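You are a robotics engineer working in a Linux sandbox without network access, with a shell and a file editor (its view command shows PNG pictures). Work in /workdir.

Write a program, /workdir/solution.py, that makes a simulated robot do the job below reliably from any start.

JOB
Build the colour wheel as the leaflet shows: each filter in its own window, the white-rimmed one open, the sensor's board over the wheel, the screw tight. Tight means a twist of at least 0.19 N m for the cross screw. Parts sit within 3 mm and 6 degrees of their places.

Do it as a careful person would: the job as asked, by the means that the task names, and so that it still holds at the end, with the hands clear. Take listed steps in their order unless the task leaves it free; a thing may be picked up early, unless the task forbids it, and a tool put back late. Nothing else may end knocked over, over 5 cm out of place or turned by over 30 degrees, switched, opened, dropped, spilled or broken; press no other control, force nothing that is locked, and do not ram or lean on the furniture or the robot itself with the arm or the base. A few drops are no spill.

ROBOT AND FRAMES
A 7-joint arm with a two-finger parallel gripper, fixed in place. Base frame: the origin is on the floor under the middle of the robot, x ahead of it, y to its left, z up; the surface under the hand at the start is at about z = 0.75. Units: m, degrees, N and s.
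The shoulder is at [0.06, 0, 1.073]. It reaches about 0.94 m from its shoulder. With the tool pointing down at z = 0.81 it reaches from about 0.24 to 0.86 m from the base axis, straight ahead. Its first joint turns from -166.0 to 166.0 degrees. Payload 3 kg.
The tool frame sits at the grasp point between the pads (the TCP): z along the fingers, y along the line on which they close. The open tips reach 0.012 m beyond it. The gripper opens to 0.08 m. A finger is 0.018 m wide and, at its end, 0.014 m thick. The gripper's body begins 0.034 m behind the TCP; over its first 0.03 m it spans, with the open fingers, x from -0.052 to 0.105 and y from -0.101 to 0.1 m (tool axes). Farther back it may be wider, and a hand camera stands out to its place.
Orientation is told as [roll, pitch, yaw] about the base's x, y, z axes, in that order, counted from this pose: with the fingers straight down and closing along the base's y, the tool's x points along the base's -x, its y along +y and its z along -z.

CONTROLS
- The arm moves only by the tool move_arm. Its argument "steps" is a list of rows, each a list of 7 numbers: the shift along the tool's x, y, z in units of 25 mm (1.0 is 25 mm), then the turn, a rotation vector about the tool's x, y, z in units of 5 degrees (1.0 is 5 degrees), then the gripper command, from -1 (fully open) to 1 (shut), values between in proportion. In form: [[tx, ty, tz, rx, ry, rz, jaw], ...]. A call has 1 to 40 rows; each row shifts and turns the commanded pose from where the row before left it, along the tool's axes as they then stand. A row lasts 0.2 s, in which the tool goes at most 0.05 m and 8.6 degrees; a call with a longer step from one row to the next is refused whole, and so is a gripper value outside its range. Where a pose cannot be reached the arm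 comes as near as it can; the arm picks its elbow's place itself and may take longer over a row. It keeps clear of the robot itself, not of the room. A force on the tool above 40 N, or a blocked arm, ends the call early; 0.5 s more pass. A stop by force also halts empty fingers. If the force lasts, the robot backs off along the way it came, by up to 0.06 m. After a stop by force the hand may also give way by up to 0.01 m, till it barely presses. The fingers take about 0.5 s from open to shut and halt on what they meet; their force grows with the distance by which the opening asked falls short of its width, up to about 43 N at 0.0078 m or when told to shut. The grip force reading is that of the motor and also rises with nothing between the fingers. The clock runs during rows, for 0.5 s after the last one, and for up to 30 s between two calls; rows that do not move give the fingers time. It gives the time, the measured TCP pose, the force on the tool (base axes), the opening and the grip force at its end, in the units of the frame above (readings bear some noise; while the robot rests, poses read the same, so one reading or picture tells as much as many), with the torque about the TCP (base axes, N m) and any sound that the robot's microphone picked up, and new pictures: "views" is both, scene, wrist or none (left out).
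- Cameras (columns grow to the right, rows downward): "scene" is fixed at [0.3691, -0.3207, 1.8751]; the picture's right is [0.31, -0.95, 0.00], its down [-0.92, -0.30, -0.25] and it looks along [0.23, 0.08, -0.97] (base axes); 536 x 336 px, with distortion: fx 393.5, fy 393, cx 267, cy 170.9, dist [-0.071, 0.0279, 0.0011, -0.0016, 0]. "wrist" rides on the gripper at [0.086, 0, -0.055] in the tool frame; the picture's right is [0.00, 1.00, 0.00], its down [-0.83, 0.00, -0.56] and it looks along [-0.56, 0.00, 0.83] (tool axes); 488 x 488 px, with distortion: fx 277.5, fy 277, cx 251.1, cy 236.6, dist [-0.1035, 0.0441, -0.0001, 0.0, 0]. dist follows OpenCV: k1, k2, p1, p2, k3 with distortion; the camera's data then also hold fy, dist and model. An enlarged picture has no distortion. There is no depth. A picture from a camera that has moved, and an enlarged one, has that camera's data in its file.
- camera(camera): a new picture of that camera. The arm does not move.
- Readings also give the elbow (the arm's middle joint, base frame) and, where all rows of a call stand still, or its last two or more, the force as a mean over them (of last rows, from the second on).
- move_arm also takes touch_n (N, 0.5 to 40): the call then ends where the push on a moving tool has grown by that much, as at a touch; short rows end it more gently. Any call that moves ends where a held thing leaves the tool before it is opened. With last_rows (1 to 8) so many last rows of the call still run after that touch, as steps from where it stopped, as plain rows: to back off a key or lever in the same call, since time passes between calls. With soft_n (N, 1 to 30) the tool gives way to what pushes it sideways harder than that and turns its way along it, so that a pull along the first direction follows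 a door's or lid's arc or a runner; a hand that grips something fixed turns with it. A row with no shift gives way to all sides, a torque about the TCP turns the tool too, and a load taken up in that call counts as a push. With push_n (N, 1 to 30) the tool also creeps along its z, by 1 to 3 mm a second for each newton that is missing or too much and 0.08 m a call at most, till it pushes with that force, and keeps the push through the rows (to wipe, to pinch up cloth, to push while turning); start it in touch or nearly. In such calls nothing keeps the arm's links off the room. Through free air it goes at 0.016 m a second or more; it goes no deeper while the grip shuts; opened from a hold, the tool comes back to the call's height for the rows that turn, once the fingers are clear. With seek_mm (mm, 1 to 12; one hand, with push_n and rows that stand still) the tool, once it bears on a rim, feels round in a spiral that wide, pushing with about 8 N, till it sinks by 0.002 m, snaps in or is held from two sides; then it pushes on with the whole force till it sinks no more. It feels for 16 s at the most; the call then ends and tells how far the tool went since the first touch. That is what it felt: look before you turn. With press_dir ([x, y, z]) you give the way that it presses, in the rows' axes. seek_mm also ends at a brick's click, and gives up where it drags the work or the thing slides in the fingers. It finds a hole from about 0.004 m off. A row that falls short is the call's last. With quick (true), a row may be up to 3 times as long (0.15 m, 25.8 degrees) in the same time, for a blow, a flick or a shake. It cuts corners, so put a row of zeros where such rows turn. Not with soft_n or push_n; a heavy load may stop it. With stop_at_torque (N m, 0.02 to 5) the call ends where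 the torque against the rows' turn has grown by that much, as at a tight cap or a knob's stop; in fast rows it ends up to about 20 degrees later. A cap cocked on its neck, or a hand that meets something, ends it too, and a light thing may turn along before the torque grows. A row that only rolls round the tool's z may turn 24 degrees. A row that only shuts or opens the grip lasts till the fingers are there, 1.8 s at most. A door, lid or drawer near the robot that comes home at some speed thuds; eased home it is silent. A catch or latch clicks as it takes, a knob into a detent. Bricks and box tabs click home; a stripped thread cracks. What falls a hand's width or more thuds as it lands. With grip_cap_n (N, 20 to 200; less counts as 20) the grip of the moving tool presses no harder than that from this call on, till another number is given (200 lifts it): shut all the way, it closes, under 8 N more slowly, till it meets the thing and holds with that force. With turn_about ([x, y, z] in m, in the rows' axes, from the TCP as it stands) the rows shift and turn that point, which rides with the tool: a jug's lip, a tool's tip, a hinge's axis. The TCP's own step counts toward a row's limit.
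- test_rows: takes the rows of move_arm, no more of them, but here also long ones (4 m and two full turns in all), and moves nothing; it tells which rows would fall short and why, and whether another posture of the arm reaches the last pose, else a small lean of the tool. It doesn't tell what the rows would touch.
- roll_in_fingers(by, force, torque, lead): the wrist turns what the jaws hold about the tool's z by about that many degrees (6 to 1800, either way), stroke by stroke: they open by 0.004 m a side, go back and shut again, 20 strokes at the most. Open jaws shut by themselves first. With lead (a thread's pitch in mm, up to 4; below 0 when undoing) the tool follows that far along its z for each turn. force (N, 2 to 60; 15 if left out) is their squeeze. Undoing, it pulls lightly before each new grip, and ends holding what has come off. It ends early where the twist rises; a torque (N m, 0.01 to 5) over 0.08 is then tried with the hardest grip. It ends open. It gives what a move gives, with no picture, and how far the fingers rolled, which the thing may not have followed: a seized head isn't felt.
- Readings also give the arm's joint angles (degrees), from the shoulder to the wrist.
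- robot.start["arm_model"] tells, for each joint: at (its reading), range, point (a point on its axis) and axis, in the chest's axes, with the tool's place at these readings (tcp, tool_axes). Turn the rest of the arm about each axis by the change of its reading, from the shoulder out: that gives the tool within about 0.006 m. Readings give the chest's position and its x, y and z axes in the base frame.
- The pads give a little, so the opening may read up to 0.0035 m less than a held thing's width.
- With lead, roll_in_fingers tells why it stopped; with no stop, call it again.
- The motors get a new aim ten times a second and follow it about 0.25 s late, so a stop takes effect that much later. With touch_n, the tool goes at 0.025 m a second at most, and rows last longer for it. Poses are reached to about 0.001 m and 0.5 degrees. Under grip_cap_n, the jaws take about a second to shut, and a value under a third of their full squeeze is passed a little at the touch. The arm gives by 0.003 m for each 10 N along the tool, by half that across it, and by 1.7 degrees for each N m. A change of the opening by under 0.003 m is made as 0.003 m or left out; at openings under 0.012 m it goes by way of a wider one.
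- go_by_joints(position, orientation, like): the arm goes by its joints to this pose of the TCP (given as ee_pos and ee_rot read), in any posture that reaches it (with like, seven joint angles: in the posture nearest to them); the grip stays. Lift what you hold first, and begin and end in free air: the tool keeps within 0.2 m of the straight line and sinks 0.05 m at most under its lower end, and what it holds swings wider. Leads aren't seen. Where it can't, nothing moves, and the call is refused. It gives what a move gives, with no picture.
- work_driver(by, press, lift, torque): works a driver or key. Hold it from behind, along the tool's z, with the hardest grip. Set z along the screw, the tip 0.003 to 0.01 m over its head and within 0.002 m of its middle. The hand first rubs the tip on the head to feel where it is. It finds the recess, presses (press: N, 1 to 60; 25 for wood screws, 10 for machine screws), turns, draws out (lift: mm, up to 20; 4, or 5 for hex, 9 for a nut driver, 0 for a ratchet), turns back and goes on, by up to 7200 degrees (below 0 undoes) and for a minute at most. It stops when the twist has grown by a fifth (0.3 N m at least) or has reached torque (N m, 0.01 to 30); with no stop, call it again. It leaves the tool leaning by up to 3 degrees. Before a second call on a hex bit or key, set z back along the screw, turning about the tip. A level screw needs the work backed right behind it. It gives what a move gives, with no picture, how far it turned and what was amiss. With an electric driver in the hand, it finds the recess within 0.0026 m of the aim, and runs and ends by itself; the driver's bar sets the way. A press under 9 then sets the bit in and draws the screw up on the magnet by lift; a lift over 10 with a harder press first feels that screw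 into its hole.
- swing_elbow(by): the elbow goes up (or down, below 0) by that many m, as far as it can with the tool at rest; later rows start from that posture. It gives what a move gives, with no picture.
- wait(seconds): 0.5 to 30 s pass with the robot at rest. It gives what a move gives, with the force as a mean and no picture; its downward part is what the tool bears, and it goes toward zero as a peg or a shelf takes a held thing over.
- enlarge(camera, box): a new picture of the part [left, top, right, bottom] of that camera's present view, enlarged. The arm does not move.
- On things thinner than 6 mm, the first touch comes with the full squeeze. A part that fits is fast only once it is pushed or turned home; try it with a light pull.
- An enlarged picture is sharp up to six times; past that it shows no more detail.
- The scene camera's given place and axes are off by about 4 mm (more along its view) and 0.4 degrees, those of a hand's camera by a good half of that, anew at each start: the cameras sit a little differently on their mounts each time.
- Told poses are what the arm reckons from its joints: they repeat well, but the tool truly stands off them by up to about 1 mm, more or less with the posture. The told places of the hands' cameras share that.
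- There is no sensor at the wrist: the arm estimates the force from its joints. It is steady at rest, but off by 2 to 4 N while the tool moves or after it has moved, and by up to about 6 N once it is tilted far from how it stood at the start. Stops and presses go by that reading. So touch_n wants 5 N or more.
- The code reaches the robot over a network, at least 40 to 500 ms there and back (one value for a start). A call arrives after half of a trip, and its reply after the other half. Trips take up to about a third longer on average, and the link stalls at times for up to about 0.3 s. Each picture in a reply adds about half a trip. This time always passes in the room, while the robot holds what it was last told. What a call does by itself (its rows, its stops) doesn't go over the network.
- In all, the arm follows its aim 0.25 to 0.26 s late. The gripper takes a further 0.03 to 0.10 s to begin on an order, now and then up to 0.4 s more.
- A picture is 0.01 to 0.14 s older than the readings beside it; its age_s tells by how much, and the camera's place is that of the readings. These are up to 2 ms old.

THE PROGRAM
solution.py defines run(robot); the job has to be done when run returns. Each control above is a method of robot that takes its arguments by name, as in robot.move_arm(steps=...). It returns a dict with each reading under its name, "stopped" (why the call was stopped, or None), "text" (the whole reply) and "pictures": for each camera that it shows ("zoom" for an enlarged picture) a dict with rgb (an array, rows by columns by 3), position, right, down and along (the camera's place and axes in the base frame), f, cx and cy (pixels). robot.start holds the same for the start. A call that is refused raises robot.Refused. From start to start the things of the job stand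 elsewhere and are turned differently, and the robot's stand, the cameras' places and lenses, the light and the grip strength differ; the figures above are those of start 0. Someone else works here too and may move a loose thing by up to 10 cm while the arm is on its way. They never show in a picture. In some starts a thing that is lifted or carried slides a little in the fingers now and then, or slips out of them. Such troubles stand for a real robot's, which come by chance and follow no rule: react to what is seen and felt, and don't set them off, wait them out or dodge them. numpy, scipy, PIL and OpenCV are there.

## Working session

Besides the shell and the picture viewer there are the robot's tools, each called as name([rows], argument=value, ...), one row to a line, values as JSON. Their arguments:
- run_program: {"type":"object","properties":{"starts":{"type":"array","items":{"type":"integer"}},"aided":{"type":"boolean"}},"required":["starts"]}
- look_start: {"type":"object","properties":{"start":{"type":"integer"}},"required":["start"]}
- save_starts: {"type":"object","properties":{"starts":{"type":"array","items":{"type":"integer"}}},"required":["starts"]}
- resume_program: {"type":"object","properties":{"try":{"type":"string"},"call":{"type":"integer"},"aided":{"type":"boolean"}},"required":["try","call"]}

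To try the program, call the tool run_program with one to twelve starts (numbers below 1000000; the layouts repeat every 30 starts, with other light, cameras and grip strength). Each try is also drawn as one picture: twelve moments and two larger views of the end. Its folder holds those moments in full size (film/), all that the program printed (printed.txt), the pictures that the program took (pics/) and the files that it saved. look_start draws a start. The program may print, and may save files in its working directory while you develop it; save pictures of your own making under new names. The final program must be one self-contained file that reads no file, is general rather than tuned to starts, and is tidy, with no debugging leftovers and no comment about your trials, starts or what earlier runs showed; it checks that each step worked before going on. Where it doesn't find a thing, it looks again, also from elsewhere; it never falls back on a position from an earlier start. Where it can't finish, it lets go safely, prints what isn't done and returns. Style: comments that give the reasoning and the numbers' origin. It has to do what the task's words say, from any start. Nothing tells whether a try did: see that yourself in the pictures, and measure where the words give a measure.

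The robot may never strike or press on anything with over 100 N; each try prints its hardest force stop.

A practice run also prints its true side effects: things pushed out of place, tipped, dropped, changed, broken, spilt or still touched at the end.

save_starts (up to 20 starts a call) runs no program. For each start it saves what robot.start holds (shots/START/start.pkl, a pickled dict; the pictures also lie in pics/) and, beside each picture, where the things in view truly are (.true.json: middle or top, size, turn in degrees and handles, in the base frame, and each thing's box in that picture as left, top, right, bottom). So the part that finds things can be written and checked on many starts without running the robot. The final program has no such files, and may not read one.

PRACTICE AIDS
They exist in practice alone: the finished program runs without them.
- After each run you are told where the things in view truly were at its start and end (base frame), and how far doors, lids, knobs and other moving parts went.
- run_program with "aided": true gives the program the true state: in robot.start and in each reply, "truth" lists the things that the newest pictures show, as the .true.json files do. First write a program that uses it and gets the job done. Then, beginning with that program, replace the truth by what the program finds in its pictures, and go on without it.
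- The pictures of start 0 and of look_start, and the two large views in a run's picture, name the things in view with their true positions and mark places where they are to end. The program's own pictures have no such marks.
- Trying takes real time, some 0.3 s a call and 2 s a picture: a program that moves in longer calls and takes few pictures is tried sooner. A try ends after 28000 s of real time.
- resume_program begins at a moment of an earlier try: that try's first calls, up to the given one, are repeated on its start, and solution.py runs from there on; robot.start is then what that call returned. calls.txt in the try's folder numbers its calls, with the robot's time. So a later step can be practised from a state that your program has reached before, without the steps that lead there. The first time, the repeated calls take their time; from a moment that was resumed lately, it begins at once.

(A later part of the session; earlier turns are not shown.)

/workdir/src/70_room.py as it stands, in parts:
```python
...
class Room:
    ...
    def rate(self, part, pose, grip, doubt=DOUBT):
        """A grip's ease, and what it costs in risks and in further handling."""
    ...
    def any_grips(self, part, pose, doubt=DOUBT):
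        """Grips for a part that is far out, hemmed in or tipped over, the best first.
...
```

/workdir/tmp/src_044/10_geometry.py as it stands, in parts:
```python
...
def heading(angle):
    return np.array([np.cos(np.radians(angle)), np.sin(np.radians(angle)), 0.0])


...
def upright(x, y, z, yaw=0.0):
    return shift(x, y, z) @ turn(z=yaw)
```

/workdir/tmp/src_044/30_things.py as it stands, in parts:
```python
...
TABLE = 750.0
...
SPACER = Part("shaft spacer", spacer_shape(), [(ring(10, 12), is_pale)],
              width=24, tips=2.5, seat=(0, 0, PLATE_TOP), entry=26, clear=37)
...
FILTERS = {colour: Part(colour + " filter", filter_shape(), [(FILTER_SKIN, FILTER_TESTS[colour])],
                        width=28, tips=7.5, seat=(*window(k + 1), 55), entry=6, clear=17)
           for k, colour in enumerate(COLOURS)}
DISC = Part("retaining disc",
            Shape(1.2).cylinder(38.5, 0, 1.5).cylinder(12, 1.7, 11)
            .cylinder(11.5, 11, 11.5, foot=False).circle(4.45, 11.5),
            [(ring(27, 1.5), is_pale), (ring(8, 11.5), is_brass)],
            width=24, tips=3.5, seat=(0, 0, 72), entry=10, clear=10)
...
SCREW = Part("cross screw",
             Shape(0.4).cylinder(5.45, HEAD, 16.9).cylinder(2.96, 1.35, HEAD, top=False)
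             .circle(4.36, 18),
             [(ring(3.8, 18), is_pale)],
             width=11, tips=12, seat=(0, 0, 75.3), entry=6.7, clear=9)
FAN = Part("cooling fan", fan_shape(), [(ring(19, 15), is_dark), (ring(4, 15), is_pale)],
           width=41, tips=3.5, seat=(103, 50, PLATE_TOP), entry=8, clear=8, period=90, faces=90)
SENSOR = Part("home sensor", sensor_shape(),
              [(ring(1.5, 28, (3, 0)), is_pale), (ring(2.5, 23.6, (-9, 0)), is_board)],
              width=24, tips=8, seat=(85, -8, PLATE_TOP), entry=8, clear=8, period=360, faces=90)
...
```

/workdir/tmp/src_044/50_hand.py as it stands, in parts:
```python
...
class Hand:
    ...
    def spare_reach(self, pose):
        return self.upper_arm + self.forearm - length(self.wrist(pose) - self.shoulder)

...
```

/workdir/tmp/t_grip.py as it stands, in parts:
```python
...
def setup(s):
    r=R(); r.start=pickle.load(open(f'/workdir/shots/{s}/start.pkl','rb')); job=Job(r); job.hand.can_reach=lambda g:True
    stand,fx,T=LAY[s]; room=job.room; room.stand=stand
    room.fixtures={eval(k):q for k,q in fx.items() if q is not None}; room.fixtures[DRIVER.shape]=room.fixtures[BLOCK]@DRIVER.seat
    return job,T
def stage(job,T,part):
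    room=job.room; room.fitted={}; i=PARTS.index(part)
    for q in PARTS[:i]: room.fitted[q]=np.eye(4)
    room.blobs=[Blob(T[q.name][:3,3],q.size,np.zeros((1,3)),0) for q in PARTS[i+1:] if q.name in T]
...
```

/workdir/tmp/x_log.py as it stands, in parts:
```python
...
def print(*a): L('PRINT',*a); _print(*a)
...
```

run_program(starts=[130,131,132,133,134,135,136,137,138,139])

```text
start 130: the program ran to its end; ended at 1417 s after 693 calls; force stops 0; side effects: none; picture: runs/045_start130/film.png
truly, at the start (base frame, m): shaft spacer middle [0.823, -0.206, 0.756], turned -131.0 degrees; wheel disc middle [0.465, -0.042, 0.757], turned -164.0 degrees; red filter middle [0.661, -0.313, 0.758], turned -27.0 degrees; orange filter middle [0.499, -0.434, 0.758], turned -83.0 degrees; yellow filter middle [0.654, -0.367, 0.758], turned -20.0 degrees; green filter middle [0.651, -0.55, 0.758], turned 14.0 degrees; teal filter middle [0.456, -0.168, 0.758], turned 78.0 degrees; blue filter middle [0.581, -0.532, 0.758], turned -81.0 degrees; purple filter middle [0.844, -0.137, 0.758], turned 179.0 degrees; pink filter middle [0.865, 0.003, 0.758], turned -31.0 degrees; retaining disc middle [0.852, 0.121, 0.756], turned -159.0 degrees; home sensor middle [0.771, 0.078, 0.764], turned 170.0 degrees; cooling fan middle [0.527, 0.244, 0.757], turned 9.0 degrees; cross screw middle [0.711, -0.464, 0.759], turned -17.0 degrees
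truly, at the end (base frame, m): wheel disc middle [0.675, -0.1, 0.814], turned -89.0 degrees; red filter middle [0.637, -0.133, 0.813], turned -74.0 degrees; orange filter middle [0.667, -0.15, 0.813], turned -53.0 degrees; yellow filter middle [0.7, -0.144, 0.813], turned -30.0 degrees; green filter middle [0.722, -0.117, 0.813], turned -62.0 degrees; teal filter middle [0.722, -0.083, 0.813], turned 4.0 degrees; blue filter middle [0.7, -0.057, 0.813], turned -101.0 degrees; purple filter middle [0.666, -0.051, 0.813], turned 151.0 degrees; pink filter middle [0.636, -0.069, 0.813], turned -125.0 degrees; retaining disc middle [0.675, -0.1, 0.827], turned -174.0 degrees; home sensor middle [0.667, -0.181, 0.809], turned -90.0 degrees; cooling fan middle [0.725, -0.203, 0.803], turned -90.0 degrees; cross screw middle [0.675, -0.1, 0.828], turned 157.0 degrees; screw holder middle [0.742, -0.31, 0.758], turned -90.0 degrees; leaflet middle [1.035, -0.081, 0.883], turned -88.0 degrees; cross screwdriver middle [0.834, -0.434, 0.851], turned -62.0 degrees
green filter: stopped in row 5: the held thing left the tool; the commanded pose is now the measured one
pink filter: it is no longer where it was
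teal filter: stopped in row 5: the held thing left the tool; the commanded pose is now the measured one
The colour wheel is built.

start 131: the program ran to its end; ended at 1327 s after 639 calls; force stops 0; side effects: none; picture: runs/045_start131/film.png
truly, at the start (base frame, m): shaft spacer middle [0.733, 0.252, 0.756], turned -131.0 degrees; wheel disc middle [0.538, 0.358, 0.757], turned 89.0 degrees; red filter middle [0.631, -0.174, 0.758], turned -98.0 degrees; orange filter middle [0.806, -0.011, 0.758], turned 84.0 degrees; yellow filter middle [0.352, -0.238, 0.758], turned 99.0 degrees; green filter middle [0.765, 0.07, 0.758], turned 133.0 degrees; teal filter middle [0.5, -0.061, 0.758], turned 51.0 degrees; blue filter middle [0.441, -0.098, 0.758], turned 29.0 degrees; purple filter middle [0.6, -0.245, 0.758], turned 125.0 degrees; pink filter middle [0.489, 0.113, 0.758], turned -129.0 degrees; retaining disc middle [0.675, 0.448, 0.756], turned 64.0 degrees; home sensor middle [0.786, 0.339, 0.764], turned 90.0 degrees; cooling fan middle [0.691, 0.561, 0.757], turned -24.0 degrees
truly, at the end (base frame, m): wheel disc middle [0.625, 0.15, 0.814], turned -91.0 degrees; red filter middle [0.586, 0.119, 0.813], turned 51.0 degrees; orange filter middle [0.616, 0.101, 0.813], turned 94.0 degrees; yellow filter middle [0.649, 0.107, 0.813], turned -83.0 degrees; green filter middle [0.672, 0.132, 0.813], turned -178.0 degrees; teal filter middle [0.672, 0.167, 0.813], turned 101.0 degrees; blue filter middle [0.65, 0.193, 0.813], turned 130.0 degrees; purple filter middle [0.617, 0.199, 0.813], turned 114.0 degrees; pink filter middle [0.587, 0.182, 0.813], turned -80.0 degrees; retaining disc middle [0.625, 0.15, 0.827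], turned 38.0 degrees; home sensor middle [0.617, 0.069, 0.809], turned -90.0 degrees; cooling fan middle [0.675, 0.047, 0.803], turned 0.0 degrees; cross screw middle [0.625, 0.15, 0.828], turned 50.0 degrees; screw holder middle [0.695, -0.06, 0.758], turned -90.0 degrees; leaflet middle [0.972, 0.101, 0.883], turned -83.0 degrees; cross screwdriver middle [0.739, -0.203, 0.851], turned -88.0 degrees
retaining disc: it catches 11 mm above its seat
The colour wheel is built.

start 132: the program ran to its end; ended at 1439 s after 666 calls; force stops 0; side effects: none; picture: runs/045_start132/film.png
truly, at the start (base frame, m): shaft spacer middle [0.7, 0.075, 0.756], turned 85.0 degrees; wheel disc middle [0.48, 0.075, 0.757], turned 47.0 degrees; red filter middle [0.447, -0.237, 0.758], turned -170.0 degrees; orange filter middle [0.759, -0.36, 0.758], turned -2.0 degrees; yellow filter middle [0.576, -0.354, 0.758], turned -159.0 degrees; green filter middle [0.774, -0.149, 0.758], turned -12.0 degrees; teal filter middle [0.545, -0.503, 0.758], turned -102.0 degrees; blue filter middle [0.789, -0.213, 0.758], turned 104.0 degrees; purple filter middle [0.761, -0.309, 0.758], turned -133.0 degrees; pink filter middle [0.681, 0.018, 0.758], turned -136.0 degrees; retaining disc middle [0.709, 0.215, 0.756], turned 136.0 degrees; home sensor middle [0.615, 0.008, 0.764], turned -169.0 degrees; cooling fan middle [0.944, 0.076, 0.757], turned 144.0 degrees; cross screw middle [0.444, -0.073, 0.759], turned 127.0 degrees
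truly, at the end (base frame, m): wheel disc middle [0.625, -0.15, 0.814], turned -89.0 degrees; red filter middle [0.587, -0.183, 0.813], turned 170.0 degrees; orange filter middle [0.617, -0.2, 0.813], turned -2.0 degrees; yellow filter middle [0.651, -0.193, 0.813], turned 173.0 degrees; green filter middle [0.672, -0.167, 0.813], turned -122.0 degrees; teal filter middle [0.672, -0.132, 0.813], turned -37.0 degrees; blue filter middle [0.649, -0.107, 0.813], turned 106.0 degrees; purple filter middle [0.615, -0.101, 0.813], turned 29.0 degrees; pink filter middle [0.587, -0.119, 0.813], turned -135.0 degrees; retaining disc middle [0.625, -0.15, 0.827], turned 107.0 degrees; home sensor middle [0.617, -0.23, 0.809], turned -90.0 degrees; cooling fan middle [0.675, -0.253, 0.802], turned 90.0 degrees; cross screw middle [0.625, -0.15, 0.828], turned 119.0 degrees; leaflet middle [0.944, -0.216, 0.883], turned -86.0 degrees; screw holder middle [0.69, -0.359, 0.758], turned -91.0 degrees; cross screwdriver middle [0.691, -0.507, 0.851], turned -52.0 degrees
shaft spacer: it is no longer where it was
teal filter: stopped in row 10: the held thing left the tool; the commanded pose is now the measured one
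The colour wheel is built.

start 133: the program ran to its end; ended at 1400 s after 622 calls; force stops 0; side effects: none; picture: runs/045_start133/film.png
truly, at the start (base frame, m): shaft spacer middle [0.661, 0.535, 0.756], turned -33.0 degrees; wheel disc middle [0.35, 0.288, 0.757], turned 148.0 degrees; red filter middle [0.57, 0.201, 0.758], turned 100.0 degrees; orange filter middle [0.725, -0.059, 0.758], turned -27.0 degrees; yellow filter middle [0.864, 0.134, 0.758], turned 65.0 degrees; green filter middle [0.463, 0.213, 0.758], turned 153.0 degrees; teal filter middle [0.709, 0.175, 0.758], turned -70.0 degrees; blue filter middle [0.806, 0.163, 0.758], turned 140.0 degrees; purple filter middle [0.776, 0.058, 0.758], turned -155.0 degrees; pink filter middle [0.84, 0.242, 0.758], turned 120.0 degrees; retaining disc middle [0.333, 0.626, 0.756], turned 79.0 degrees; home sensor middle [0.397, 0.697, 0.764], turned -22.0 degrees; cooling fan middle [0.501, 0.604, 0.757], turned 31.0 degrees; cross screw middle [0.634, 0.189, 0.759], turned -105.0 degrees
truly, at the end (base frame, m): wheel disc middle [0.583, 0.371, 0.814], turned -45.0 degrees; red filter middle [0.58, 0.321, 0.813], turned -143.0 degrees; orange filter middle [0.613, 0.33, 0.813], turned 140.0 degrees; yellow filter middle [0.632, 0.359, 0.813], turned -19.0 degrees; green filter middle [0.628, 0.393, 0.813], turned 157.0 degrees; teal filter middle [0.604, 0.416, 0.813], turned -155.0 degrees; blue filter middle [0.57, 0.419, 0.813], turned 145.0 degrees; purple filter middle [0.542, 0.399, 0.813], turned 11.0 degrees; pink filter middle [0.533, 0.366, 0.813], turned 46.0 degrees; retaining disc middle [0.583, 0.371, 0.827], turned 55.0 degrees; home sensor middle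 [0.634, 0.309, 0.809], turned -45.0 degrees; cooling fan middle [0.692, 0.334, 0.803], turned -45.0 degrees; cross screw middle [0.583, 0.371, 0.828], turned -85.0 degrees; screw holder middle [0.777, 0.27, 0.758], turned -45.0 degrees; leaflet middle [0.82, 0.614, 0.883], turned -49.0 degrees; cross screwdriver middle [0.933, 0.2, 0.851], turned 47.0 degrees
shaft spacer: it is no longer where it was
The colour wheel is built.

start 134: the program ran to its end; ended at 3280 s after 992 calls; force stops 0; side effects: none; picture: runs/045_start134/film.png
truly, at the start (base frame, m): shaft spacer middle [0.846, 0.014, 0.756], turned -85.0 degrees; wheel disc middle [0.638, 0.08, 0.757], turned 21.0 degrees; red filter middle [0.696, -0.361, 0.758], turned -114.0 degrees; orange filter middle [0.527, -0.339, 0.758], turned -25.0 degrees; yellow filter middle [0.608, -0.341, 0.758], turned -97.0 degrees; green filter middle [0.885, -0.212, 0.758], turned 156.0 degrees; teal filter middle [0.61, -0.454, 0.758], turned 69.0 degrees; blue filter middle [0.9, -0.121, 0.758], turned 76.0 degrees; purple filter middle [0.612, -0.258, 0.758], turned 14.0 degrees; pink filter middle [0.434, -0.342, 0.758], turned 102.0 degrees; retaining disc middle [0.823, 0.133, 0.756], turned -87.0 degrees; home sensor middle [0.794, 0.228, 0.764], turned 178.0 degrees; cooling fan middle [0.646, 0.344, 0.757], turned 134.0 degrees; cross screw middle [0.541, -0.097, 0.759], turned -86.0 degrees
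truly, at the end (base frame, m): wheel disc middle [0.725, -0.1, 0.814], turned -90.0 degrees; red filter middle [0.696, -0.361, 0.758], turned -114.0 degrees; orange filter middle [0.527, -0.339, 0.758], turned -25.0 degrees; yellow filter middle [0.608, -0.341, 0.758], turned -97.0 degrees; green filter middle [0.95, -0.254, 0.758], turned 159.0 degrees; teal filter middle [0.61, -0.454, 0.758], turned 69.0 degrees; blue filter middle [0.9, -0.121, 0.758], turned 76.0 degrees; purple filter middle [0.612, -0.258, 0.758], turned 14.0 degrees; pink filter middle [0.434, -0.342, 0.758], turned 102.0 degrees; retaining disc middle [0.823, 0.133, 0.756], turned -87.0 degrees; home sensor middle [0.794, 0.228, 0.764], turned 178.0 degrees; cooling fan middle [0.646, 0.344, 0.757], turned 134.0 degrees; cross screw middle [0.541, -0.097, 0.759], turned -86.0 degrees; cross screwdriver middle [0.882, -0.353, 0.851], turned -108.0 degrees; screw holder middle [0.795, -0.31, 0.758], turned -90.0 degrees; tool block middle [0.882, -0.355, 0.785], turned -108.0 degrees
green filter: it is no longer where it was
green filter: it is nowhere to be seen
green filter: it is nowhere to be seen
green filter: it is nowhere to be seen
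green filter: it is nowhere to be seen
green filter: it is nowhere to be seen
Stopped: gave up on the green filter
Not done: the green filter is not on its seat; the yellow filter is not on its seat; the orange filter is not on its seat; the red filter is not on its seat; the pink filter is not on its seat; the purple filter is not on its seat; the blue filter is not on its seat; the teal filter is not on its seat; the retaining disc is not on its seat; the cross screw is not on its seat; the cooling fan is not on its seat; the home sensor is not on its seat; the screw is not tight.

start 135: the program ran to its end; ended at 1212 s after 551 calls; force stops 0; side effects: none; picture: runs/045_start135/film.png
truly, at the start (base frame, m): shaft spacer middle [0.773, 0.324, 0.756], turned 12.0 degrees; wheel disc middle [0.584, 0.136, 0.757], turned 155.0 degrees; red filter middle [0.618, -0.337, 0.758], turned 160.0 degrees; orange filter middle [0.634, -0.271, 0.758], turned 46.0 degrees; yellow filter middle [0.452, -0.5, 0.758], turned 136.0 degrees; green filter middle [0.782, -0.115, 0.758], turned -173.0 degrees; teal filter middle [0.512, -0.375, 0.758], turned -168.0 degrees; blue filter middle [0.4, -0.249, 0.758], turned 88.0 degrees; purple filter middle [0.58, -0.238, 0.758], turned 91.0 degrees; pink filter middle [0.515, -0.146, 0.758], turned 49.0 degrees; retaining disc middle [0.751, 0.104, 0.756], turned 126.0 degrees; home sensor middle [0.788, 0.242, 0.764], turned -69.0 degrees; cooling fan middle [0.461, 0.272, 0.757], turned -5.0 degrees; cross screw middle [0.492, -0.023, 0.759], turned 80.0 degrees
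truly, at the end (base frame, m): wheel disc middle [0.625, -0.05, 0.814], turned -90.0 degrees; red filter middle [0.587, -0.083, 0.813], turned -66.0 degrees; orange filter middle [0.617, -0.099, 0.813], turned -93.0 degrees; yellow filter middle [0.651, -0.093, 0.813], turned 48.0 degrees; green filter middle [0.672, -0.067, 0.813], turned -152.0 degrees; teal filter middle [0.672, -0.033, 0.813], turned -87.0 degrees; blue filter middle [0.649, -0.007, 0.813], turned 100.0 degrees; purple filter middle [0.616, -0.001, 0.813], turned 21.0 degrees; pink filter middle [0.586, -0.018, 0.813], turned -41.0 degrees; retaining disc middle [0.625, -0.05, 0.827], turned 121.0 degrees; home sensor middle [0.617, -0.13, 0.809], turned -90.0 degrees; cooling fan middle [0.675, -0.153, 0.803], turned -90.0 degrees; cross screw middle [0.625, -0.05, 0.828], turned -97.0 degrees; leaflet middle [0.963, -0.072, 0.883], turned -98.0 degrees; screw holder middle [0.695, -0.26, 0.758], turned -90.0 degrees; cross screwdriver middle [0.73, -0.411, 0.851], turned -103.0 degrees
cooling fan: it is no longer where it was
The colour wheel is built.

start 136: the program ran to its end; ended at 1352 s after 620 calls; force stops 0; side effects: none; picture: runs/045_start136/film.png
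truly, at the start (base frame, m): shaft spacer middle [0.263, 0.638, 0.756], turned 49.0 degrees; wheel disc middle [0.241, 0.449, 0.757], turned 122.0 degrees; red filter middle [0.532, 0.21, 0.758], turned 11.0 degrees; orange filter middle [0.658, 0.295, 0.758], turned -129.0 degrees; yellow filter middle [0.778, 0.247, 0.758], turned 63.0 degrees; green filter middle [0.755, 0.191, 0.758], turned 92.0 degrees; teal filter middle [0.698, 0.032, 0.758], turned -47.0 degrees; blue filter middle [0.717, 0.487, 0.758], turned 167.0 degrees; purple filter middle [0.596, 0.27, 0.758], turned -64.0 degrees; pink filter middle [0.402, 0.319, 0.758], turned -15.0 degrees; retaining disc middle [0.488, 0.636, 0.756], turned -8.0 degrees; home sensor middle [0.29, 0.677, 0.764], turned -162.0 degrees; cooling fan middle [0.349, 0.737, 0.757], turned -109.0 degrees; cross screw middle [0.662, 0.503, 0.759], turned -32.0 degrees
truly, at the end (base frame, m): wheel disc middle [0.513, 0.442, 0.814], turned -44.0 degrees; red filter middle [0.51, 0.391, 0.813], turned -2.0 degrees; orange filter middle [0.543, 0.402, 0.813], turned -12.0 degrees; yellow filter middle [0.562, 0.43, 0.813], turned 90.0 degrees; green filter middle [0.558, 0.464, 0.813], turned -9.0 degrees; teal filter middle [0.532, 0.487, 0.813], turned 81.0 degrees; blue filter middle [0.498, 0.489, 0.813], turned 15.0 degrees; purple filter middle [0.471, 0.469, 0.813], turned -98.0 degrees; pink filter middle [0.464, 0.436, 0.813], turned 12.0 degrees; retaining disc middle [0.513, 0.442, 0.827], turned -18.0 degrees; home sensor middle [0.563, 0.379, 0.809], turned -45.0 degrees; cooling fan middle [0.621, 0.404, 0.803], turned -135.0 degrees; cross screw middle [0.513, 0.442, 0.828], turned 101.0 degrees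; cross screwdriver middle [0.798, 0.392, 0.851], turned -48.0 degrees; screw holder middle [0.708, 0.34, 0.758], turned -45.0 degrees; leaflet middle [0.737, 0.712, 0.883], turned -40.0 degrees
The colour wheel is built.

start 137: the program ran to its end; ended at 2253 s after 1067 calls; force stops 0; side effects: none; picture: runs/045_start137/film.png
truly, at the start (base frame, m): shaft spacer middle [0.478, 0.634, 0.756], turned -159.0 degrees; wheel disc middle [0.283, 0.544, 0.757], turned -47.0 degrees; red filter middle [0.48, 0.224, 0.758], turned 148.0 degrees; orange filter middle [0.691, 0.453, 0.758], turned 178.0 degrees; yellow filter middle [0.422, 0.36, 0.758], turned 156.0 degrees; green filter middle [0.774, 0.284, 0.758], turned -31.0 degrees; teal filter middle [0.754, 0.232, 0.758], turned 117.0 degrees; blue filter middle [0.671, 0.052, 0.758], turned -69.0 degrees; purple filter middle [0.62, 0.218, 0.758], turned 146.0 degrees; pink filter middle [0.352, 0.373, 0.758], turned 35.0 degrees; retaining disc middle [0.427, 0.717, 0.756], turned -41.0 degrees; home sensor middle [0.284, 0.757, 0.764], turned 2.0 degrees; cooling fan middle [0.389, 0.609, 0.757], turned -18.0 degrees; cross screw middle [0.617, 0.573, 0.759], turned 36.0 degrees; screw holder middle [0.675, 0.378, 0.758], turned -45.0 degrees; cross screwdriver middle [0.779, 0.4, 0.851], turned -44.0 degrees
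truly, at the end (base frame, m): wheel disc middle [0.478, 0.477, 0.814], turned -44.0 degrees; red filter middle [0.475, 0.427, 0.813], turned 136.0 degrees; orange filter middle [0.507, 0.437, 0.813], turned -125.0 degrees; yellow filter middle [0.526, 0.465, 0.813], turned -168.0 degrees; green filter middle [0.522, 0.499, 0.813], turned -44.0 degrees; teal filter middle [0.497, 0.523, 0.813], turned -163.0 degrees; blue filter middle [0.463, 0.525, 0.813], turned -42.0 degrees; purple filter middle [0.436, 0.504, 0.813], turned 173.0 degrees; pink filter middle [0.428, 0.472, 0.813], turned 42.0 degrees; retaining disc middle [0.478, 0.477, 0.827], turned -36.0 degrees; home sensor middle [0.528, 0.415, 0.809], turned -45.0 degrees; cooling fan middle [0.585, 0.44, 0.803], turned -135.0 degrees; cross screw middle [0.477, 0.477, 0.828], turned -161.0 degrees; cross screwdriver middle [0.78, 0.397, 0.851], turned 7.0 degrees; leaflet middle [0.677, 0.72, 0.883], turned -39.0 degrees; screw holder middle [0.671, 0.372, 0.758], turned -41.0 degrees
teal filter: stopped in row 3: the held thing left the tool; the commanded pose is now the measured one
screwdriver: it does not go into the screw holder
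screwdriver: it does not go into the screw holder
screwdriver: it does not go into the screw holder
The colour wheel is built.

start 138: the program ran to its end; ended at 1108 s after 538 calls; force stops 0; side effects: none; picture: runs/045_start138/film.png
truly, at the start (base frame, m): shaft spacer middle [0.787, 0.14, 0.756], turned 88.0 degrees; wheel disc middle [0.543, 0.254, 0.757], turned -66.0 degrees; red filter middle [0.772, 0.046, 0.758], turned 106.0 degrees; orange filter middle [0.456, -0.24, 0.758], turned -176.0 degrees; yellow filter middle [0.536, -0.133, 0.758], turned -20.0 degrees; green filter middle [0.485, -0.459, 0.758], turned -39.0 degrees; teal filter middle [0.756, -0.143, 0.758], turned 146.0 degrees; blue filter middle [0.528, -0.198, 0.758], turned 31.0 degrees; purple filter middle [0.596, -0.182, 0.758], turned -109.0 degrees; pink filter middle [0.509, -0.3, 0.758], turned -56.0 degrees; retaining disc middle [0.751, 0.269, 0.756], turned 130.0 degrees; home sensor middle [0.456, 0.395, 0.764], turned 30.0 degrees; cooling fan middle [0.681, 0.438, 0.757], turned 127.0 degrees
truly, at the end (base frame, m): wheel disc middle [0.625, 0.05, 0.814], turned -90.0 degrees; red filter middle [0.587, 0.017, 0.813], turned -136.0 degrees; orange filter middle [0.617, 0.0, 0.813], turned -147.0 degrees; yellow filter middle [0.65, 0.006, 0.813], turned 2.0 degrees; green filter middle [0.672, 0.032, 0.813], turned 12.0 degrees; teal filter middle [0.671, 0.067, 0.813], turned -83.0 degrees; blue filter middle [0.649, 0.093, 0.813], turned 42.0 degrees; purple filter middle [0.616, 0.098, 0.813], turned 41.0 degrees; pink filter middle [0.587, 0.081, 0.813], turned -34.0 degrees; retaining disc middle [0.625, 0.05, 0.827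], turned 110.0 degrees; home sensor middle [0.617, -0.03, 0.809], turned -90.0 degrees; cooling fan middle [0.675, -0.053, 0.803], turned 90.0 degrees; cross screw middle [0.625, 0.05, 0.828], turned -70.0 degrees; screw holder middle [0.695, -0.16, 0.758], turned -90.0 degrees; leaflet middle [0.957, 0.157, 0.883], turned -81.0 degrees; cross screwdriver middle [0.764, -0.286, 0.851], turned -76.0 degrees
The colour wheel is built.

start 139: the program ran to its end; ended at 1192 s after 614 calls; force stops 0; side effects: none; picture: runs/045_start139/film.png
truly, at the start (base frame, m): shaft spacer middle [0.157, 0.784, 0.756], turned 42.0 degrees; wheel disc middle [0.265, 0.541, 0.757], turned 135.0 degrees; red filter middle [0.606, 0.29, 0.758], turned 36.0 degrees; orange filter middle [0.648, 0.333, 0.758], turned -134.0 degrees; yellow filter middle [0.464, 0.293, 0.758], turned 53.0 degrees; green filter middle [0.619, 0.542, 0.758], turned -77.0 degrees; teal filter middle [0.634, 0.113, 0.758], turned 12.0 degrees; blue filter middle [0.611, 0.19, 0.758], turned 78.0 degrees; purple filter middle [0.388, 0.348, 0.758], turned -78.0 degrees; pink filter middle [0.428, 0.617, 0.758], turned -105.0 degrees; retaining disc middle [0.402, 0.757, 0.756], turned -128.0 degrees; home sensor middle [0.337, 0.713, 0.764], turned -96.0 degrees; cooling fan middle [0.458, 0.686, 0.757], turned -8.0 degrees; cross screw middle [0.589, 0.334, 0.759], turned -35.0 degrees
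truly, at the end (base frame, m): wheel disc middle [0.478, 0.477, 0.814], turned -43.0 degrees; red filter middle [0.475, 0.427, 0.813], turned 3.0 degrees; orange filter middle [0.507, 0.437, 0.813], turned -94.0 degrees; yellow filter middle [0.526, 0.465, 0.813], turned 60.0 degrees; green filter middle [0.522, 0.499, 0.813], turned -49.0 degrees; teal filter middle [0.497, 0.523, 0.813], turned 99.0 degrees; blue filter middle [0.463, 0.525, 0.813], turned 75.0 degrees; purple filter middle [0.436, 0.504, 0.813], turned 78.0 degrees; pink filter middle [0.428, 0.471, 0.813], turned 120.0 degrees; retaining disc middle [0.478, 0.477, 0.827], turned -118.0 degrees; home sensor middle [0.529, 0.415, 0.809], turned -45.0 degrees; cooling fan middle [0.586, 0.44, 0.803], turned -45.0 degrees; cross screw middle [0.477, 0.477, 0.828], turned 78.0 degrees; screw holder middle [0.675, 0.378, 0.758], turned -45.0 degrees; leaflet middle [0.658, 0.784, 0.883], turned -38.0 degrees; cross screwdriver middle [0.807, 0.28, 0.851], turned 5.0 degrees
screwdriver: the hand met something in its way
screwdriver: the hand met something in its way
The colour wheel is built.
```

View /workdir/runs/045_start134/film.png

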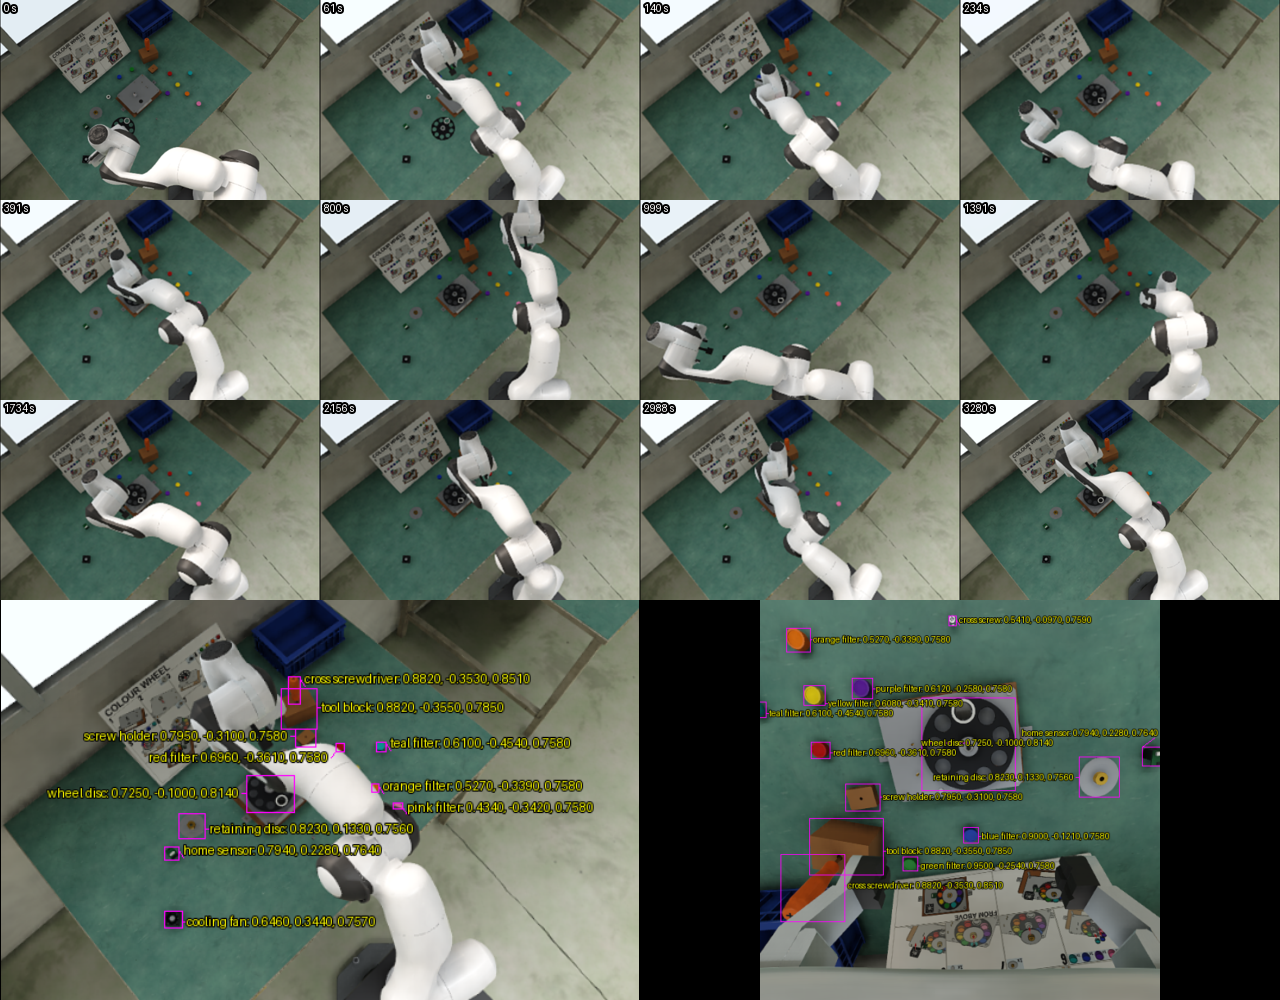

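```bash
cd /workdir && cp solution.py tmp/clean_045.py && cat src/50_hand.py; cat tmp/t_grip.py | head -40
```

```text
# ----------------------------------------------------------------------------
# The arm and its camera.
# ----------------------------------------------------------------------------

FINGERS_DOWN = np.diag([-1.0, 1.0, -1.0, 1.0])
TIP = 11.8              # the fingertips reach this far beyond the TCP
HEEL = -5.7             # and the pads begin here
PAD = 9.0               # half of a finger's width
PADS = UP * (TIP + HEEL) / 2      # between the pads' middles
FULL_GAP = 80.0
STICTION = np.array([0.4, 0.4, 0.4, 0.2, 0.2, 0.2])
TWIST_LIMIT = 140.0     # the last joint turns 166 degrees each way, and the elbow uses up some
# The hand camera in the tool's frame as the robot tells it; calibration corrects it.
TOLD_MOUNT = shift(85.6, 0, -53.75) @ turn(y=-34.22) @ turn(z=90)


class Trouble(Exception):
    """A step has not worked; the message says what was seen or felt."""


def tool_pose(point, yaw, lean=0.0):
    """The camera faces along `yaw`; a lean swings the fingers on in that direction."""
    return shift(*point) @ turn(z=yaw) @ turn(y=-lean) @ FINGERS_DOWN


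def lean_of(pose):
    return float(np.degrees(np.arctan2(-pose[2, 0], -pose[2, 2])))


def about_pads(x=0.0, y=0.0, z=0.0):
    return shift(*PADS) @ turn(x, y, z) @ shift(*-PADS)


def swing_of(pose):
    """The shortest turn from straight down to the tool's z: a rotation vector in its axes."""
    axis = np.cross(-UP, pose[:3, 2]) @ pose[:3, :3]
    return unit(axis) * np.degrees(np.arctan2(length(axis), -pose[2, 2]))


def finger_boxes(gap):
    """x, y and z ranges in the tool's frame: the pads, and the fingers that splay behind them."""
    finger = [((-PAD, PAD), (0, 14.5), (HEEL, TIP)), ((-10, 10), (8, 21), (-16, HEEL)),
              ((-11, 11), (14, 27), (-28, -16)), ((-11, 11), (8, 27), (-38, -28))]
    return [(x, sorted(side * (gap / 2 + np.array(y))), z)
            for side in (-1, 1) for x, y, z in finger]


PALM = ((-21, 21), (-102, 102), (-100, -34))
BODY_BOXES = [PALM,
              ((-30, 30), (-100, 100), (-115, -65)),
              ((-52, -25), (-18, 18), (-88, -46)),      # the box opposite the camera
              ((73, 106), (-15, 15), (-86, -49)),       # the camera
              ((30, 73), (-6, 6), (-100, -68))]         # its bracket
ARM_RADIUS = 61.0       # it is about 55 mm thick, but the arm picks its elbow's place itself
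# From the wrist joint along the forearm and to its left, where it has a housing and a strut.
FOREARM = np.array([(0, -10), (0, 35), (0, 75), (60, 70), (120, 55), (170, 25), (170, -5),
                    (220, 0), (270, 0), (320, 0)])


def open_pads():
    """The edges of the fully opened pads that face the camera."""
    shape = Shape(0.5)
    end = 9.2       # their corners are rounded, and so seem to end short of the tips
    for side in (-1, 1):
        inner, outer, heel = side * (FULL_GAP / 2 + np.array([1.5, 9.3, 8.4]))
        for x, z in [(8.9, end), (8.9, HEEL), (-8.9, HEEL)]:
            shape.line([x, inner, z], [x, heel, z])
        shape.line([8.9, outer, end], [8.9, outer, HEEL]).line([3, heel, HEEL], [-8.9, heel, HEEL])
    return shape


class Hand:
    """Moves the tool through poses and takes pictures with its camera."""

    def __init__(self, robot):
        self.robot = robot
        model = robot.start["arm_model"]
        joints = 1000 * np.array(model["point"])
        self.shoulder = joints[0] + 1000 * np.array(robot.start["chest position"])
        self.upper_arm = length(joints[3] - joints[1])
        self.forearm = length(joints[5] - joints[3])
        to_tcp = 1000 * np.array(model["tcp"]) - joints[5]
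        self.wrist_back = float(to_tcp @ model["axis"][6])
        self.wrist_aside = float(np.sqrt(to_tcp @ to_tcp - self.wrist_back ** 2))
        # The forearm's axis passes above the elbow joint, by this angle as seen from the wrist.
        self.crank = float(np.arccos(unit(joints[5] - joints[3]) @ model["axis"][4]))
        bend = np.arccos(unit(joints[3] - joints[1]) @ unit(joints[5] - joints[3]))
        self.straight_elbow = model["at"][3] - float(np.degrees(bend))
        # The last joint turns against the yaw; this yaw is the middle of its range.
        self.easy_twist = -float(np.mean(model["range"][6]))
        self.lens = robot.start["pictures"]["wrist"]
        self.correction = np.eye(4)
        # The told places of tool and camera disagree by about 1 mm, the same all
        # over the table. The camera's are taken, as things are found with them.
        self.offset = np.zeros(3)
        self.opening = FULL_GAP
        self.read(robot.start)
        self.offset = (told_pose(self.lens) - self.pose @ TOLD_MOUNT)[:3, 3]
        self.read(robot.start)
        self.restart_aim()

    def read(self, reply):
        self.reply = reply
        self.pose = shift(*(1000 * np.array(reply["ee_pos"]) + self.offset))
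        self.pose[:3, :3] = Rotation.from_euler("xyz", reply["ee_rot"], degrees=True).as_matrix()
        self.pose = self.pose @ FINGERS_DOWN
        self.gap = 1000 * reply["finger_gap"]
        self.wound = -reply["joint angles"][6] - self.easy_twist
        return reply

    def restart_aim(self):
        """After a stop, rows go on from about where the tool stands."""
        self.aim = self.pose.copy()

    def wrist(self, pose):
        """Where the wrist joint is when the arm stretches out to a tool pose."""
        back = pose[:3, 3] - self.wrist_back * pose[:3, 2]
        inward = self.shoulder - back
        return back + self.wrist_aside * unit(inward - (inward @ pose[:3, 2]) * pose[:3, 2])

    def spare_reach(self, pose):
        return self.upper_arm + self.forearm - length(self.wrist(pose) - self.shoulder)

    def arm(self, pose):
        """Middles of balls of ARM_RADIUS that fill the wrist and the forearm, elbow up."""
        axis = pose[:3, 2]
        back, wrist = pose[:3, 3] - self.wrist_back * axis, self.wrist(pose)
        for _ in range(3):
            span = length(self.shoulder - wrist)
            inward = (self.shoulder - wrist) / span
            cos = (self.forearm ** 2 + span ** 2 - self.upper_arm ** 2) / (2 * self.forearm * span)
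            rise = np.arccos(min(cos, 1.0)) + self.crank
            along = np.cos(rise) * inward + np.sin(rise) * unit(UP - inward[2] * inward)
            wrist = back + self.wrist_aside * unit(along - (along @ axis) * axis)
        left = unit(np.cross(axis, along))
        return np.vstack([back + 45 * axis, back, wrist + FOREARM @ np.array([along, left])])

    def twist(self, pose):
        """About how far the last joint is from the middle of its range at a pose."""
        yaw = yaw_of(pose @ turn(*-swing_of(pose)) @ FINGERS_DOWN)
        return wrap(yaw - bearing(pose[:3, 3] - self.shoulder) - self.easy_twist)

    def posed(self, point, twist, swing):
        yaw = twist + self.easy_twist + bearing(point - self.shoulder)
        return tool_pose(point, yaw) @ turn(*swing)

    def between(self, start, end, spacing=30.0):
        """Poses along the straight line, turning the way that the last joint allows."""
        a, b = (np.r_[p[:3, 3], self.twist(p), swing_of(p)] for p in (start, end))
        a[3] = self.wound + wrap(a[3] - self.wound)
        n = int(max(length(b[:3] - a[:3]) / spacing, length(b[3:] - a[3:]) / 16)) + 1
        path = np.linspace(a, b, n + 1)
        out = path[:, :2] - self.shoulder[:2]
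        radii = np.linalg.norm(out, axis=1, keepdims=True)
        # The line is bent outwards where it would pass close by the robot's own column,
        # and inwards where the tool's lean on the way would overstretch the arm.
        path[:, :2] += unit(out) * np.maximum(0, min(400, radii[0, 0], radii[-1, 0]) - radii)
        spare = np.array([[self.spare_reach(self.posed(v[:3], v[3], v[4:]))] for v in path])
        path[:, :2] -= unit(out) * np.maximum(0, min(25, spare[0, 0], spare[-1, 0]) - spare)
        return [self.posed(v[:3], v[3], v[4:]) for v in path]

    def rows(self, aims):
        jaw = float(1 - 2 * self.opening / FULL_GAP)
        return [[*map(float, as_six(inv(a) @ b) / [25, 25, 25, 5, 5, 5]), jaw]
                for a, b in zip(aims, aims[1:])]

    def can_reach(self, goal, *further):
        reply = self.robot.test_rows(steps=self.rows([*self.between(self.aim, goal, 80), *further]))
        return not reply.get("would fall short")

    def move(self, poses, pace=45.0, rest=0, **options):
        """Go through the poses, `pace` mm a row at most, then stand for `rest` rows.

        Tells whether the tool went all the way.
        """
        aims = [self.aim]
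        for pose in poses:
            start, way = aims[-1], as_six(inv(aims[-1]) @ pose)
            n = int(max(length(way[:3]) / pace, length(way[3:]) / 8.4)) + 1
            aims += [start @ nudge(way * (i + 1) / n) for i in range(n)]
        aims += [aims[-1]] * rest
        for first in range(0, len(aims) - 1, 40):
            part = aims[first:first + 41]
            reply = self.read(self.robot.move_arm(steps=self.rows(part), **options))
            self.aim = nudge(as_six(part[-1]))      # keeps rounding errors from piling up
            if reply["stopped"] or "out of reach" in reply["text"] or "leant on" in reply["text"]:
                self.restart_aim()
                return False
        if rest and poses:
            # Rows are relative, so the robot's aim drifts from the one reckoned here. At rest
            # the tool is off its aim only by what the joints' friction leaves.
            off = as_six(inv(self.pose) @ self.aim) / 2
            self.aim = self.pose @ nudge(np.clip(off, -STICTION, STICTION))
        return True

    def repose(self, point, joints):
        """Go by the joints to a point, turned as now, in the posture nearest to those angles.

        If the arm declines, it stays as it is.
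        """
        with contextlib.suppress(self.robot.Refused):
            self.read(self.robot.go_by_joints(position=((point - self.offset) / 1000).tolist(),
                                              orientation=self.reply["ee_rot"], like=joints))
            self.restart_aim()

    def bend_elbow(self):
        """At full stretch the elbow can pass its dead point, and rows do not bring it back."""
        joints, point = list(self.reply["joint angles"]), self.pose[:3, 3]
        if joints[3] < self.straight_elbow + 3:
            joints[3] = self.straight_elbow + 25
            self.repose(point + 20 * heading(bearing(self.shoulder - point)), joints)

    @property
    def elbow_drift(self):
        """How far the first joint is turned from the hand's direction. Rows let this grow."""
        return self.reply["joint angles"][0] - bearing(self.pose[:3, 3] - self.shoulder)

    def centre_elbow(self):
        first, second, _, fourth, _, sixth, last = self.reply["joint angles"]
        self.repose(self.pose[:3, 3],
                    [first - self.elbow_drift, abs(second), 0.0, fourth, 0.0, sixth, last])

    def set_jaw(self, opening, rest=2):
        self.opening = float(np.clip(opening, 0, FULL_GAP))
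        self.move([], rest=rest)

    @property
    def mount(self):
        return TOLD_MOUNT @ self.correction

    def look(self, point=None, radius=None):
        """A picture of the ball of that radius round the point, or of all in view."""
        side = self.lens["rgb"].shape[0]
        middle, half = np.full(2, side / 2), side / 2
        if point is not None:
            x, y, z = carry(inv(self.pose @ self.mount), point)
            z = max(z, 20.0)
            r2 = min((x * x + y * y) / z ** 2, 2.0)
            bend = 1 + self.lens["dist"][0] * r2 + self.lens["dist"][1] * r2 ** 2
            # Enlarging more than six times shows no more detail.
            half = np.clip(self.lens["f"] * radius / z * np.sqrt(1 + r2), side / 12, side / 2)
            middle = [self.lens["cx"], self.lens["cy"]] + self.lens["f"] * bend * np.r_[x, y] / z
            middle = np.clip(middle, half, side - half)
        frame = [float(v) for v in (*(middle - half), *(middle + half))]
        view = View(self.robot.enlarge(camera="wrist", box=frame)["pictures"]["zoom"],
                    self.correction)
        own = boxes_shape(finger_boxes(self.gap) + [((-21, 21), (-102, 102), (-70, -34))])
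        view.blockers.append((own, self.tool_in(view)))
        # The margin covers the camera's misplacement, some 3 mm, before it is calibrated.
        view.open &= ~ndimage.binary_dilation(view.silhouette(own, self.tool_in(view)),
                                              iterations=14)
        return view

    def tool_in(self, view):
        """The tool's pose at the time of a picture."""
        return view.pose @ inv(self.mount)

    def calibrate(self):
        """Find where the camera truly sits, from how it sees the open pads."""
        view, pads = self.look(self.pose[:3, 3], 65), open_pads()
        view.blockers.clear()
        # It is off by some 2 mm across its view, and by twice that along it.
        offsets = grid(8, 0.8, (view.pose[:3, :3] * [1, 1, 2]).T)
        guesses = search([view], pads, [self.tool_in(view)], offsets, 0.8)
        tool, share = best_fit([view], pads, guesses, [3, 3, 3, 0, 0, 0.3], reach=0.8)
        if share > 0.4:
            self.correction = inv(TOLD_MOUNT) @ inv(tool) @ view.pose

    def align(self, views, points):
        """Find how the camera is truly turned, from where it has seen one point ahead of the tool.

        A camera that is askew sees that point go round in a circle as the tool turns.
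        """
        tools = [self.tool_in(view) for view in views]
        terms = np.vstack([np.c_[tool[:2, :2], np.eye(2)] for tool in tools])
        x, y = np.linalg.lstsq(terms, np.array(points)[:, :2].ravel(), rcond=None)[0][:2]
        lever = (carry(inv(tools[0]), points[0]) - PADS)[2]
        back = about_pads(np.degrees(y / lever), np.degrees(-x / lever))
        self.correction = inv(TOLD_MOUNT) @ back @ self.mount


from dev import *
import time
LAY=pickle.load(open('lay.pkl','rb'))
class R: pass
_gi=Grip.__init__
def _ginit(s,part,*a,**k): _gi(s,part,*a,**k); s.n=[int(x) for x in a]
Grip.__init__=_ginit
def setup(s):
    r=R(); r.start=pickle.load(open(f'/workdir/shots/{s}/start.pkl','rb')); job=Job(r); job.hand.can_reach=lambda g:True
    stand,fx,T=LAY[s]; room=job.room; room.stand=stand
    room.fixtures={eval(k):q for k,q in fx.items() if q is not None}; room.fixtures[DRIVER.shape]=room.fixtures[BLOCK]@DRIVER.seat
    return job,T
def stage(job,T,part):
    room=job.room; room.fitted={}; i=PARTS.index(part)
    for q in PARTS[:i]: room.fitted[q]=np.eye(4)
    room.blobs=[Blob(T[q.name][:3,3],q.size,np.zeros((1,3)),0) for q in PARTS[i+1:] if q.name in T]
if __name__=='__main__':
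  for s in (map(int,sys.argv[1:]) if sys.argv[1:] else range(30)):
    if s==10: continue
    job,T=setup(s); out=[]; room=job.room; tm=[]
    for part in PARTS+[DRIVER]:
        if part is DRIVER:
            stage(job,T,FAN); pose=room.fixtures.pop(DRIVER.shape); gs=room.plain_grips(part,pose,[0])
        else:
            if part.name not in T: continue
            stage(job,T,part); pose=T[part.name]; t=time.process_time()
            gs=room.plain_grips(part,pose,(0,8,-8,18,-18),room.seat(part)); tm.append(time.process_time()-t)
        if not gs:
            t=time.process_time(); gs=room.any_grips(part,pose)
            out.append('%s r%.0f %s'%(part.name.split()[0],np.hypot(pose[0,3]-60,pose[1,3]),'NONE' if not gs else '%s e%.1f'%(gs[0].n,room.rate(part,pose,gs[0])[0])))
    print(s,'%.1f'%max(tm),', '.join(out),flush=True)
```

```bash
cd /workdir/tmp && cat > t_far.py <<'E'
from t_grip import *
job,T=setup(14); room=job.room; hand=job.hand
print('arm',hand.upper_arm,hand.forearm,hand.wrist_back,hand.wrist_aside,hand.shoulder)
part=FILTERS['green']; stage(job,T,part)
def show(part,pose):
    t=time.process_time(); gs=room.any_grips(part,pose)
    return '%s r%.0f %s (%.0fs)'%(part.name,np.hypot(pose[0,3]-60,pose[1,3]),'NONE' if not gs else '%s e%.1f spare %.1f'%(gs[0].n,room.rate(part,pose,gs[0])[0],hand.spare_reach(pose@gs[0].tool)),time.process_time()-t)
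print(show(part,upright(950,-254,TABLE,0)),flush=True)
room.fixtures={}; room.blobs=[]
for part in (FILTERS['green'],SPACER,DISC,FAN,SENSOR,SCREW):
  for r in (900,915,930,945):
    print(show(part,upright(*(hand.shoulder+r*heading(40))[:2],TABLE,40)),flush=True)
E
python3 t_far.py; grep -n "Part(" ../src/30_things.py | head -20; sed -n '/^class Part/,/^def /p' ../src/30_things.py | head -60
```

```text
arm 326.6191206895273 392.70855605652395 207.06186000000002 87.9702002574758 [  60.     0.1 1073. ]
green filter r926 NONE (9s)
green filter r900 [155, -50, -4, 0, 0, 1] e8.4 spare 6.6 (3s)
green filter r915 NONE (4s)
green filter r930 NONE (3s)
green filter r945 NONE (3s)
shaft spacer r900 [155, -48, -4, 0, 0, 1] e7.3 spare 5.1 (2s)
shaft spacer r915 NONE (5s)
shaft spacer r930 NONE (4s)
shaft spacer r945 NONE (3s)
retaining disc r900 [155, -50, -2, 2, 0, 1] e7.3 spare 5.1 (2s)
retaining disc r915 NONE (4s)
retaining disc r930 NONE (3s)
retaining disc r945 NONE (3s)
cooling fan r900 [180, -48, -10, 0, 0, 0] e6.7 spare 5.2 (2s)
cooling fan r915 NONE (3s)
cooling fan r930 NONE (3s)
cooling fan r945 NONE (2s)
home sensor r900 [180, -44, -10, 0, 0, 0] e7.0 spare 5.8 (2s)
home sensor r915 [155, -60, -14, 10, 0, 1] e7.8 spare 5.8 (2s)
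home sensor r930 NONE (3s)
home sensor r945 NONE (2s)
cross screw r900 [175, -50, -8, -8, 0, 0] e1.1 spare 3.3 (1s)
cross screw r915 NONE (4s)
cross screw r930 NONE (4s)
cross screw r945 NONE (3s)
178:SPACER = Part("shaft spacer", spacer_shape(), [(ring(10, 12), is_pale)],
180:WHEEL = Part("wheel disc", wheel_shape(),
185:FILTERS = {colour: Part(colour + " filter", filter_shape(), [(FILTER_SKIN, FILTER_TESTS[colour])],
188:DISC = Part("retaining disc",
195:SCREW = Part("cross screw",
200:FAN = Part("cooling fan", fan_shape(), [(ring(19, 15), is_dark), (ring(4, 15), is_pale)],
202:SENSOR = Part("home sensor", sensor_shape(),
206:DRIVER = Part("screwdriver", driver_shape(), [(ring(8, 190), is_wood)],
class Part:
    """A part: how it looks, where it is gripped and where it goes.

    paint: points on it, each group with the test that its colour passes.
    width, tips: it is gripped across this width (along its y), with the
        fingertips this high above its foot.
    seat: its place in the stand's frame.
    entry, clear: how far above the seat it can first catch on something, and
        from where on it is free to move sideways.
    period: the turn after which it fits again; 0 if it is round.
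    faces: the turn after which it can be gripped again; 0 if it is round there.
    """

    def __init__(self, name, shape, paint, width, tips, seat, entry, clear, period=0, faces=0):
        self.name, self.shape, self.paint = name, shape, paint
        self.width, self.tips, self.period, self.faces = width, tips, period, faces
        self.seat, self.entry, self.clear = shift(*seat), entry, clear
        self.corners = np.vstack(shape.hulls)
        self.cloud = boxes_cloud([shape.bounds[[0, -1]].T], 10)
        self.height = self.corners[:, 2].max()
        self.radius = np.hypot(*self.corners[:, :2].T).max()
        self.middle = UP * max(self.height / 2, tips - 25)      # of its bulk
        self.extent = np.hypot(self.radius, self.middle[2])
        # The diameter of a disc as large as the part looks from some 20 degrees aside.
        area = cv2.contourArea(cv2.convexHull(self.corners[:, :2].astype(np.float32)))
        self.size = np.sqrt(4 / np.pi * (area + 0.35 * self.height * np.sqrt(area)))

    def turns(self, step=10):
        """The turns in which it fits its seat; so many degrees apart if it is round."""
        return [turn(z=yaw) for yaw in range(0, 360, self.period or step)]


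SPACER = Part("shaft spacer", spacer_shape(), [(ring(10, 12), is_pale)],
              width=24, tips=2.5, seat=(0, 0, PLATE_TOP), entry=26, clear=37)
WHEEL = Part("wheel disc", wheel_shape(),
             [(ring(30, 4), is_dark), (ring(15, 4, window(0)), is_pale)],
             width=28, tips=6, seat=(0, 0, 57), entry=14, clear=25, period=360)
WHEEL_PLAY = 16         # its bore's flat lets it turn this far each way on the shaft
FILTER_SKIN = np.vstack([ring(7, 15.6), ring(12.5, 16), ring(13, 12)])
FILTERS = {colour: Part(colour + " filter", filter_shape(), [(FILTER_SKIN, FILTER_TESTS[colour])],
                        width=28, tips=7.5, seat=(*window(k + 1), 55), entry=6, clear=17)
           for k, colour in enumerate(COLOURS)}
DISC = Part("retaining disc",
            Shape(1.2).cylinder(38.5, 0, 1.5).cylinder(12, 1.7, 11)
            .cylinder(11.5, 11, 11.5, foot=False).circle(4.45, 11.5),
            [(ring(27, 1.5), is_pale), (ring(8, 11.5), is_brass)],
            width=24, tips=3.5, seat=(0, 0, 72), entry=10, clear=10)
HEAD = 14.0             # from the screw's tip to the underside of its head
SCREW_TRAVEL = 5.8      # from where its thread takes to where its head bears on the disc
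SCREW = Part("cross screw",
             Shape(0.4).cylinder(5.45, HEAD, 16.9).cylinder(2.96, 1.35, HEAD, top=False)
             .circle(4.36, 18),
             [(ring(3.8, 18), is_pale)],
             width=11, tips=12, seat=(0, 0, 75.3), entry=6.7, clear=9)
FAN = Part("cooling fan", fan_shape(), [(ring(19, 15), is_dark), (ring(4, 15), is_pale)],
           width=41, tips=3.5, seat=(103, 50, PLATE_TOP), entry=8, clear=8, period=90, faces=90)
SENSOR = Part("home sensor", sensor_shape(),
              [(ring(1.5, 28, (3, 0)), is_pale), (ring(2.5, 23.6, (-9, 0)), is_board)],
              width=24, tips=8, seat=(85, -8, PLATE_TOP), entry=8, clear=8, period=360, faces=90)
# It stands square in its block, with two of its handle's flats along the block.
```

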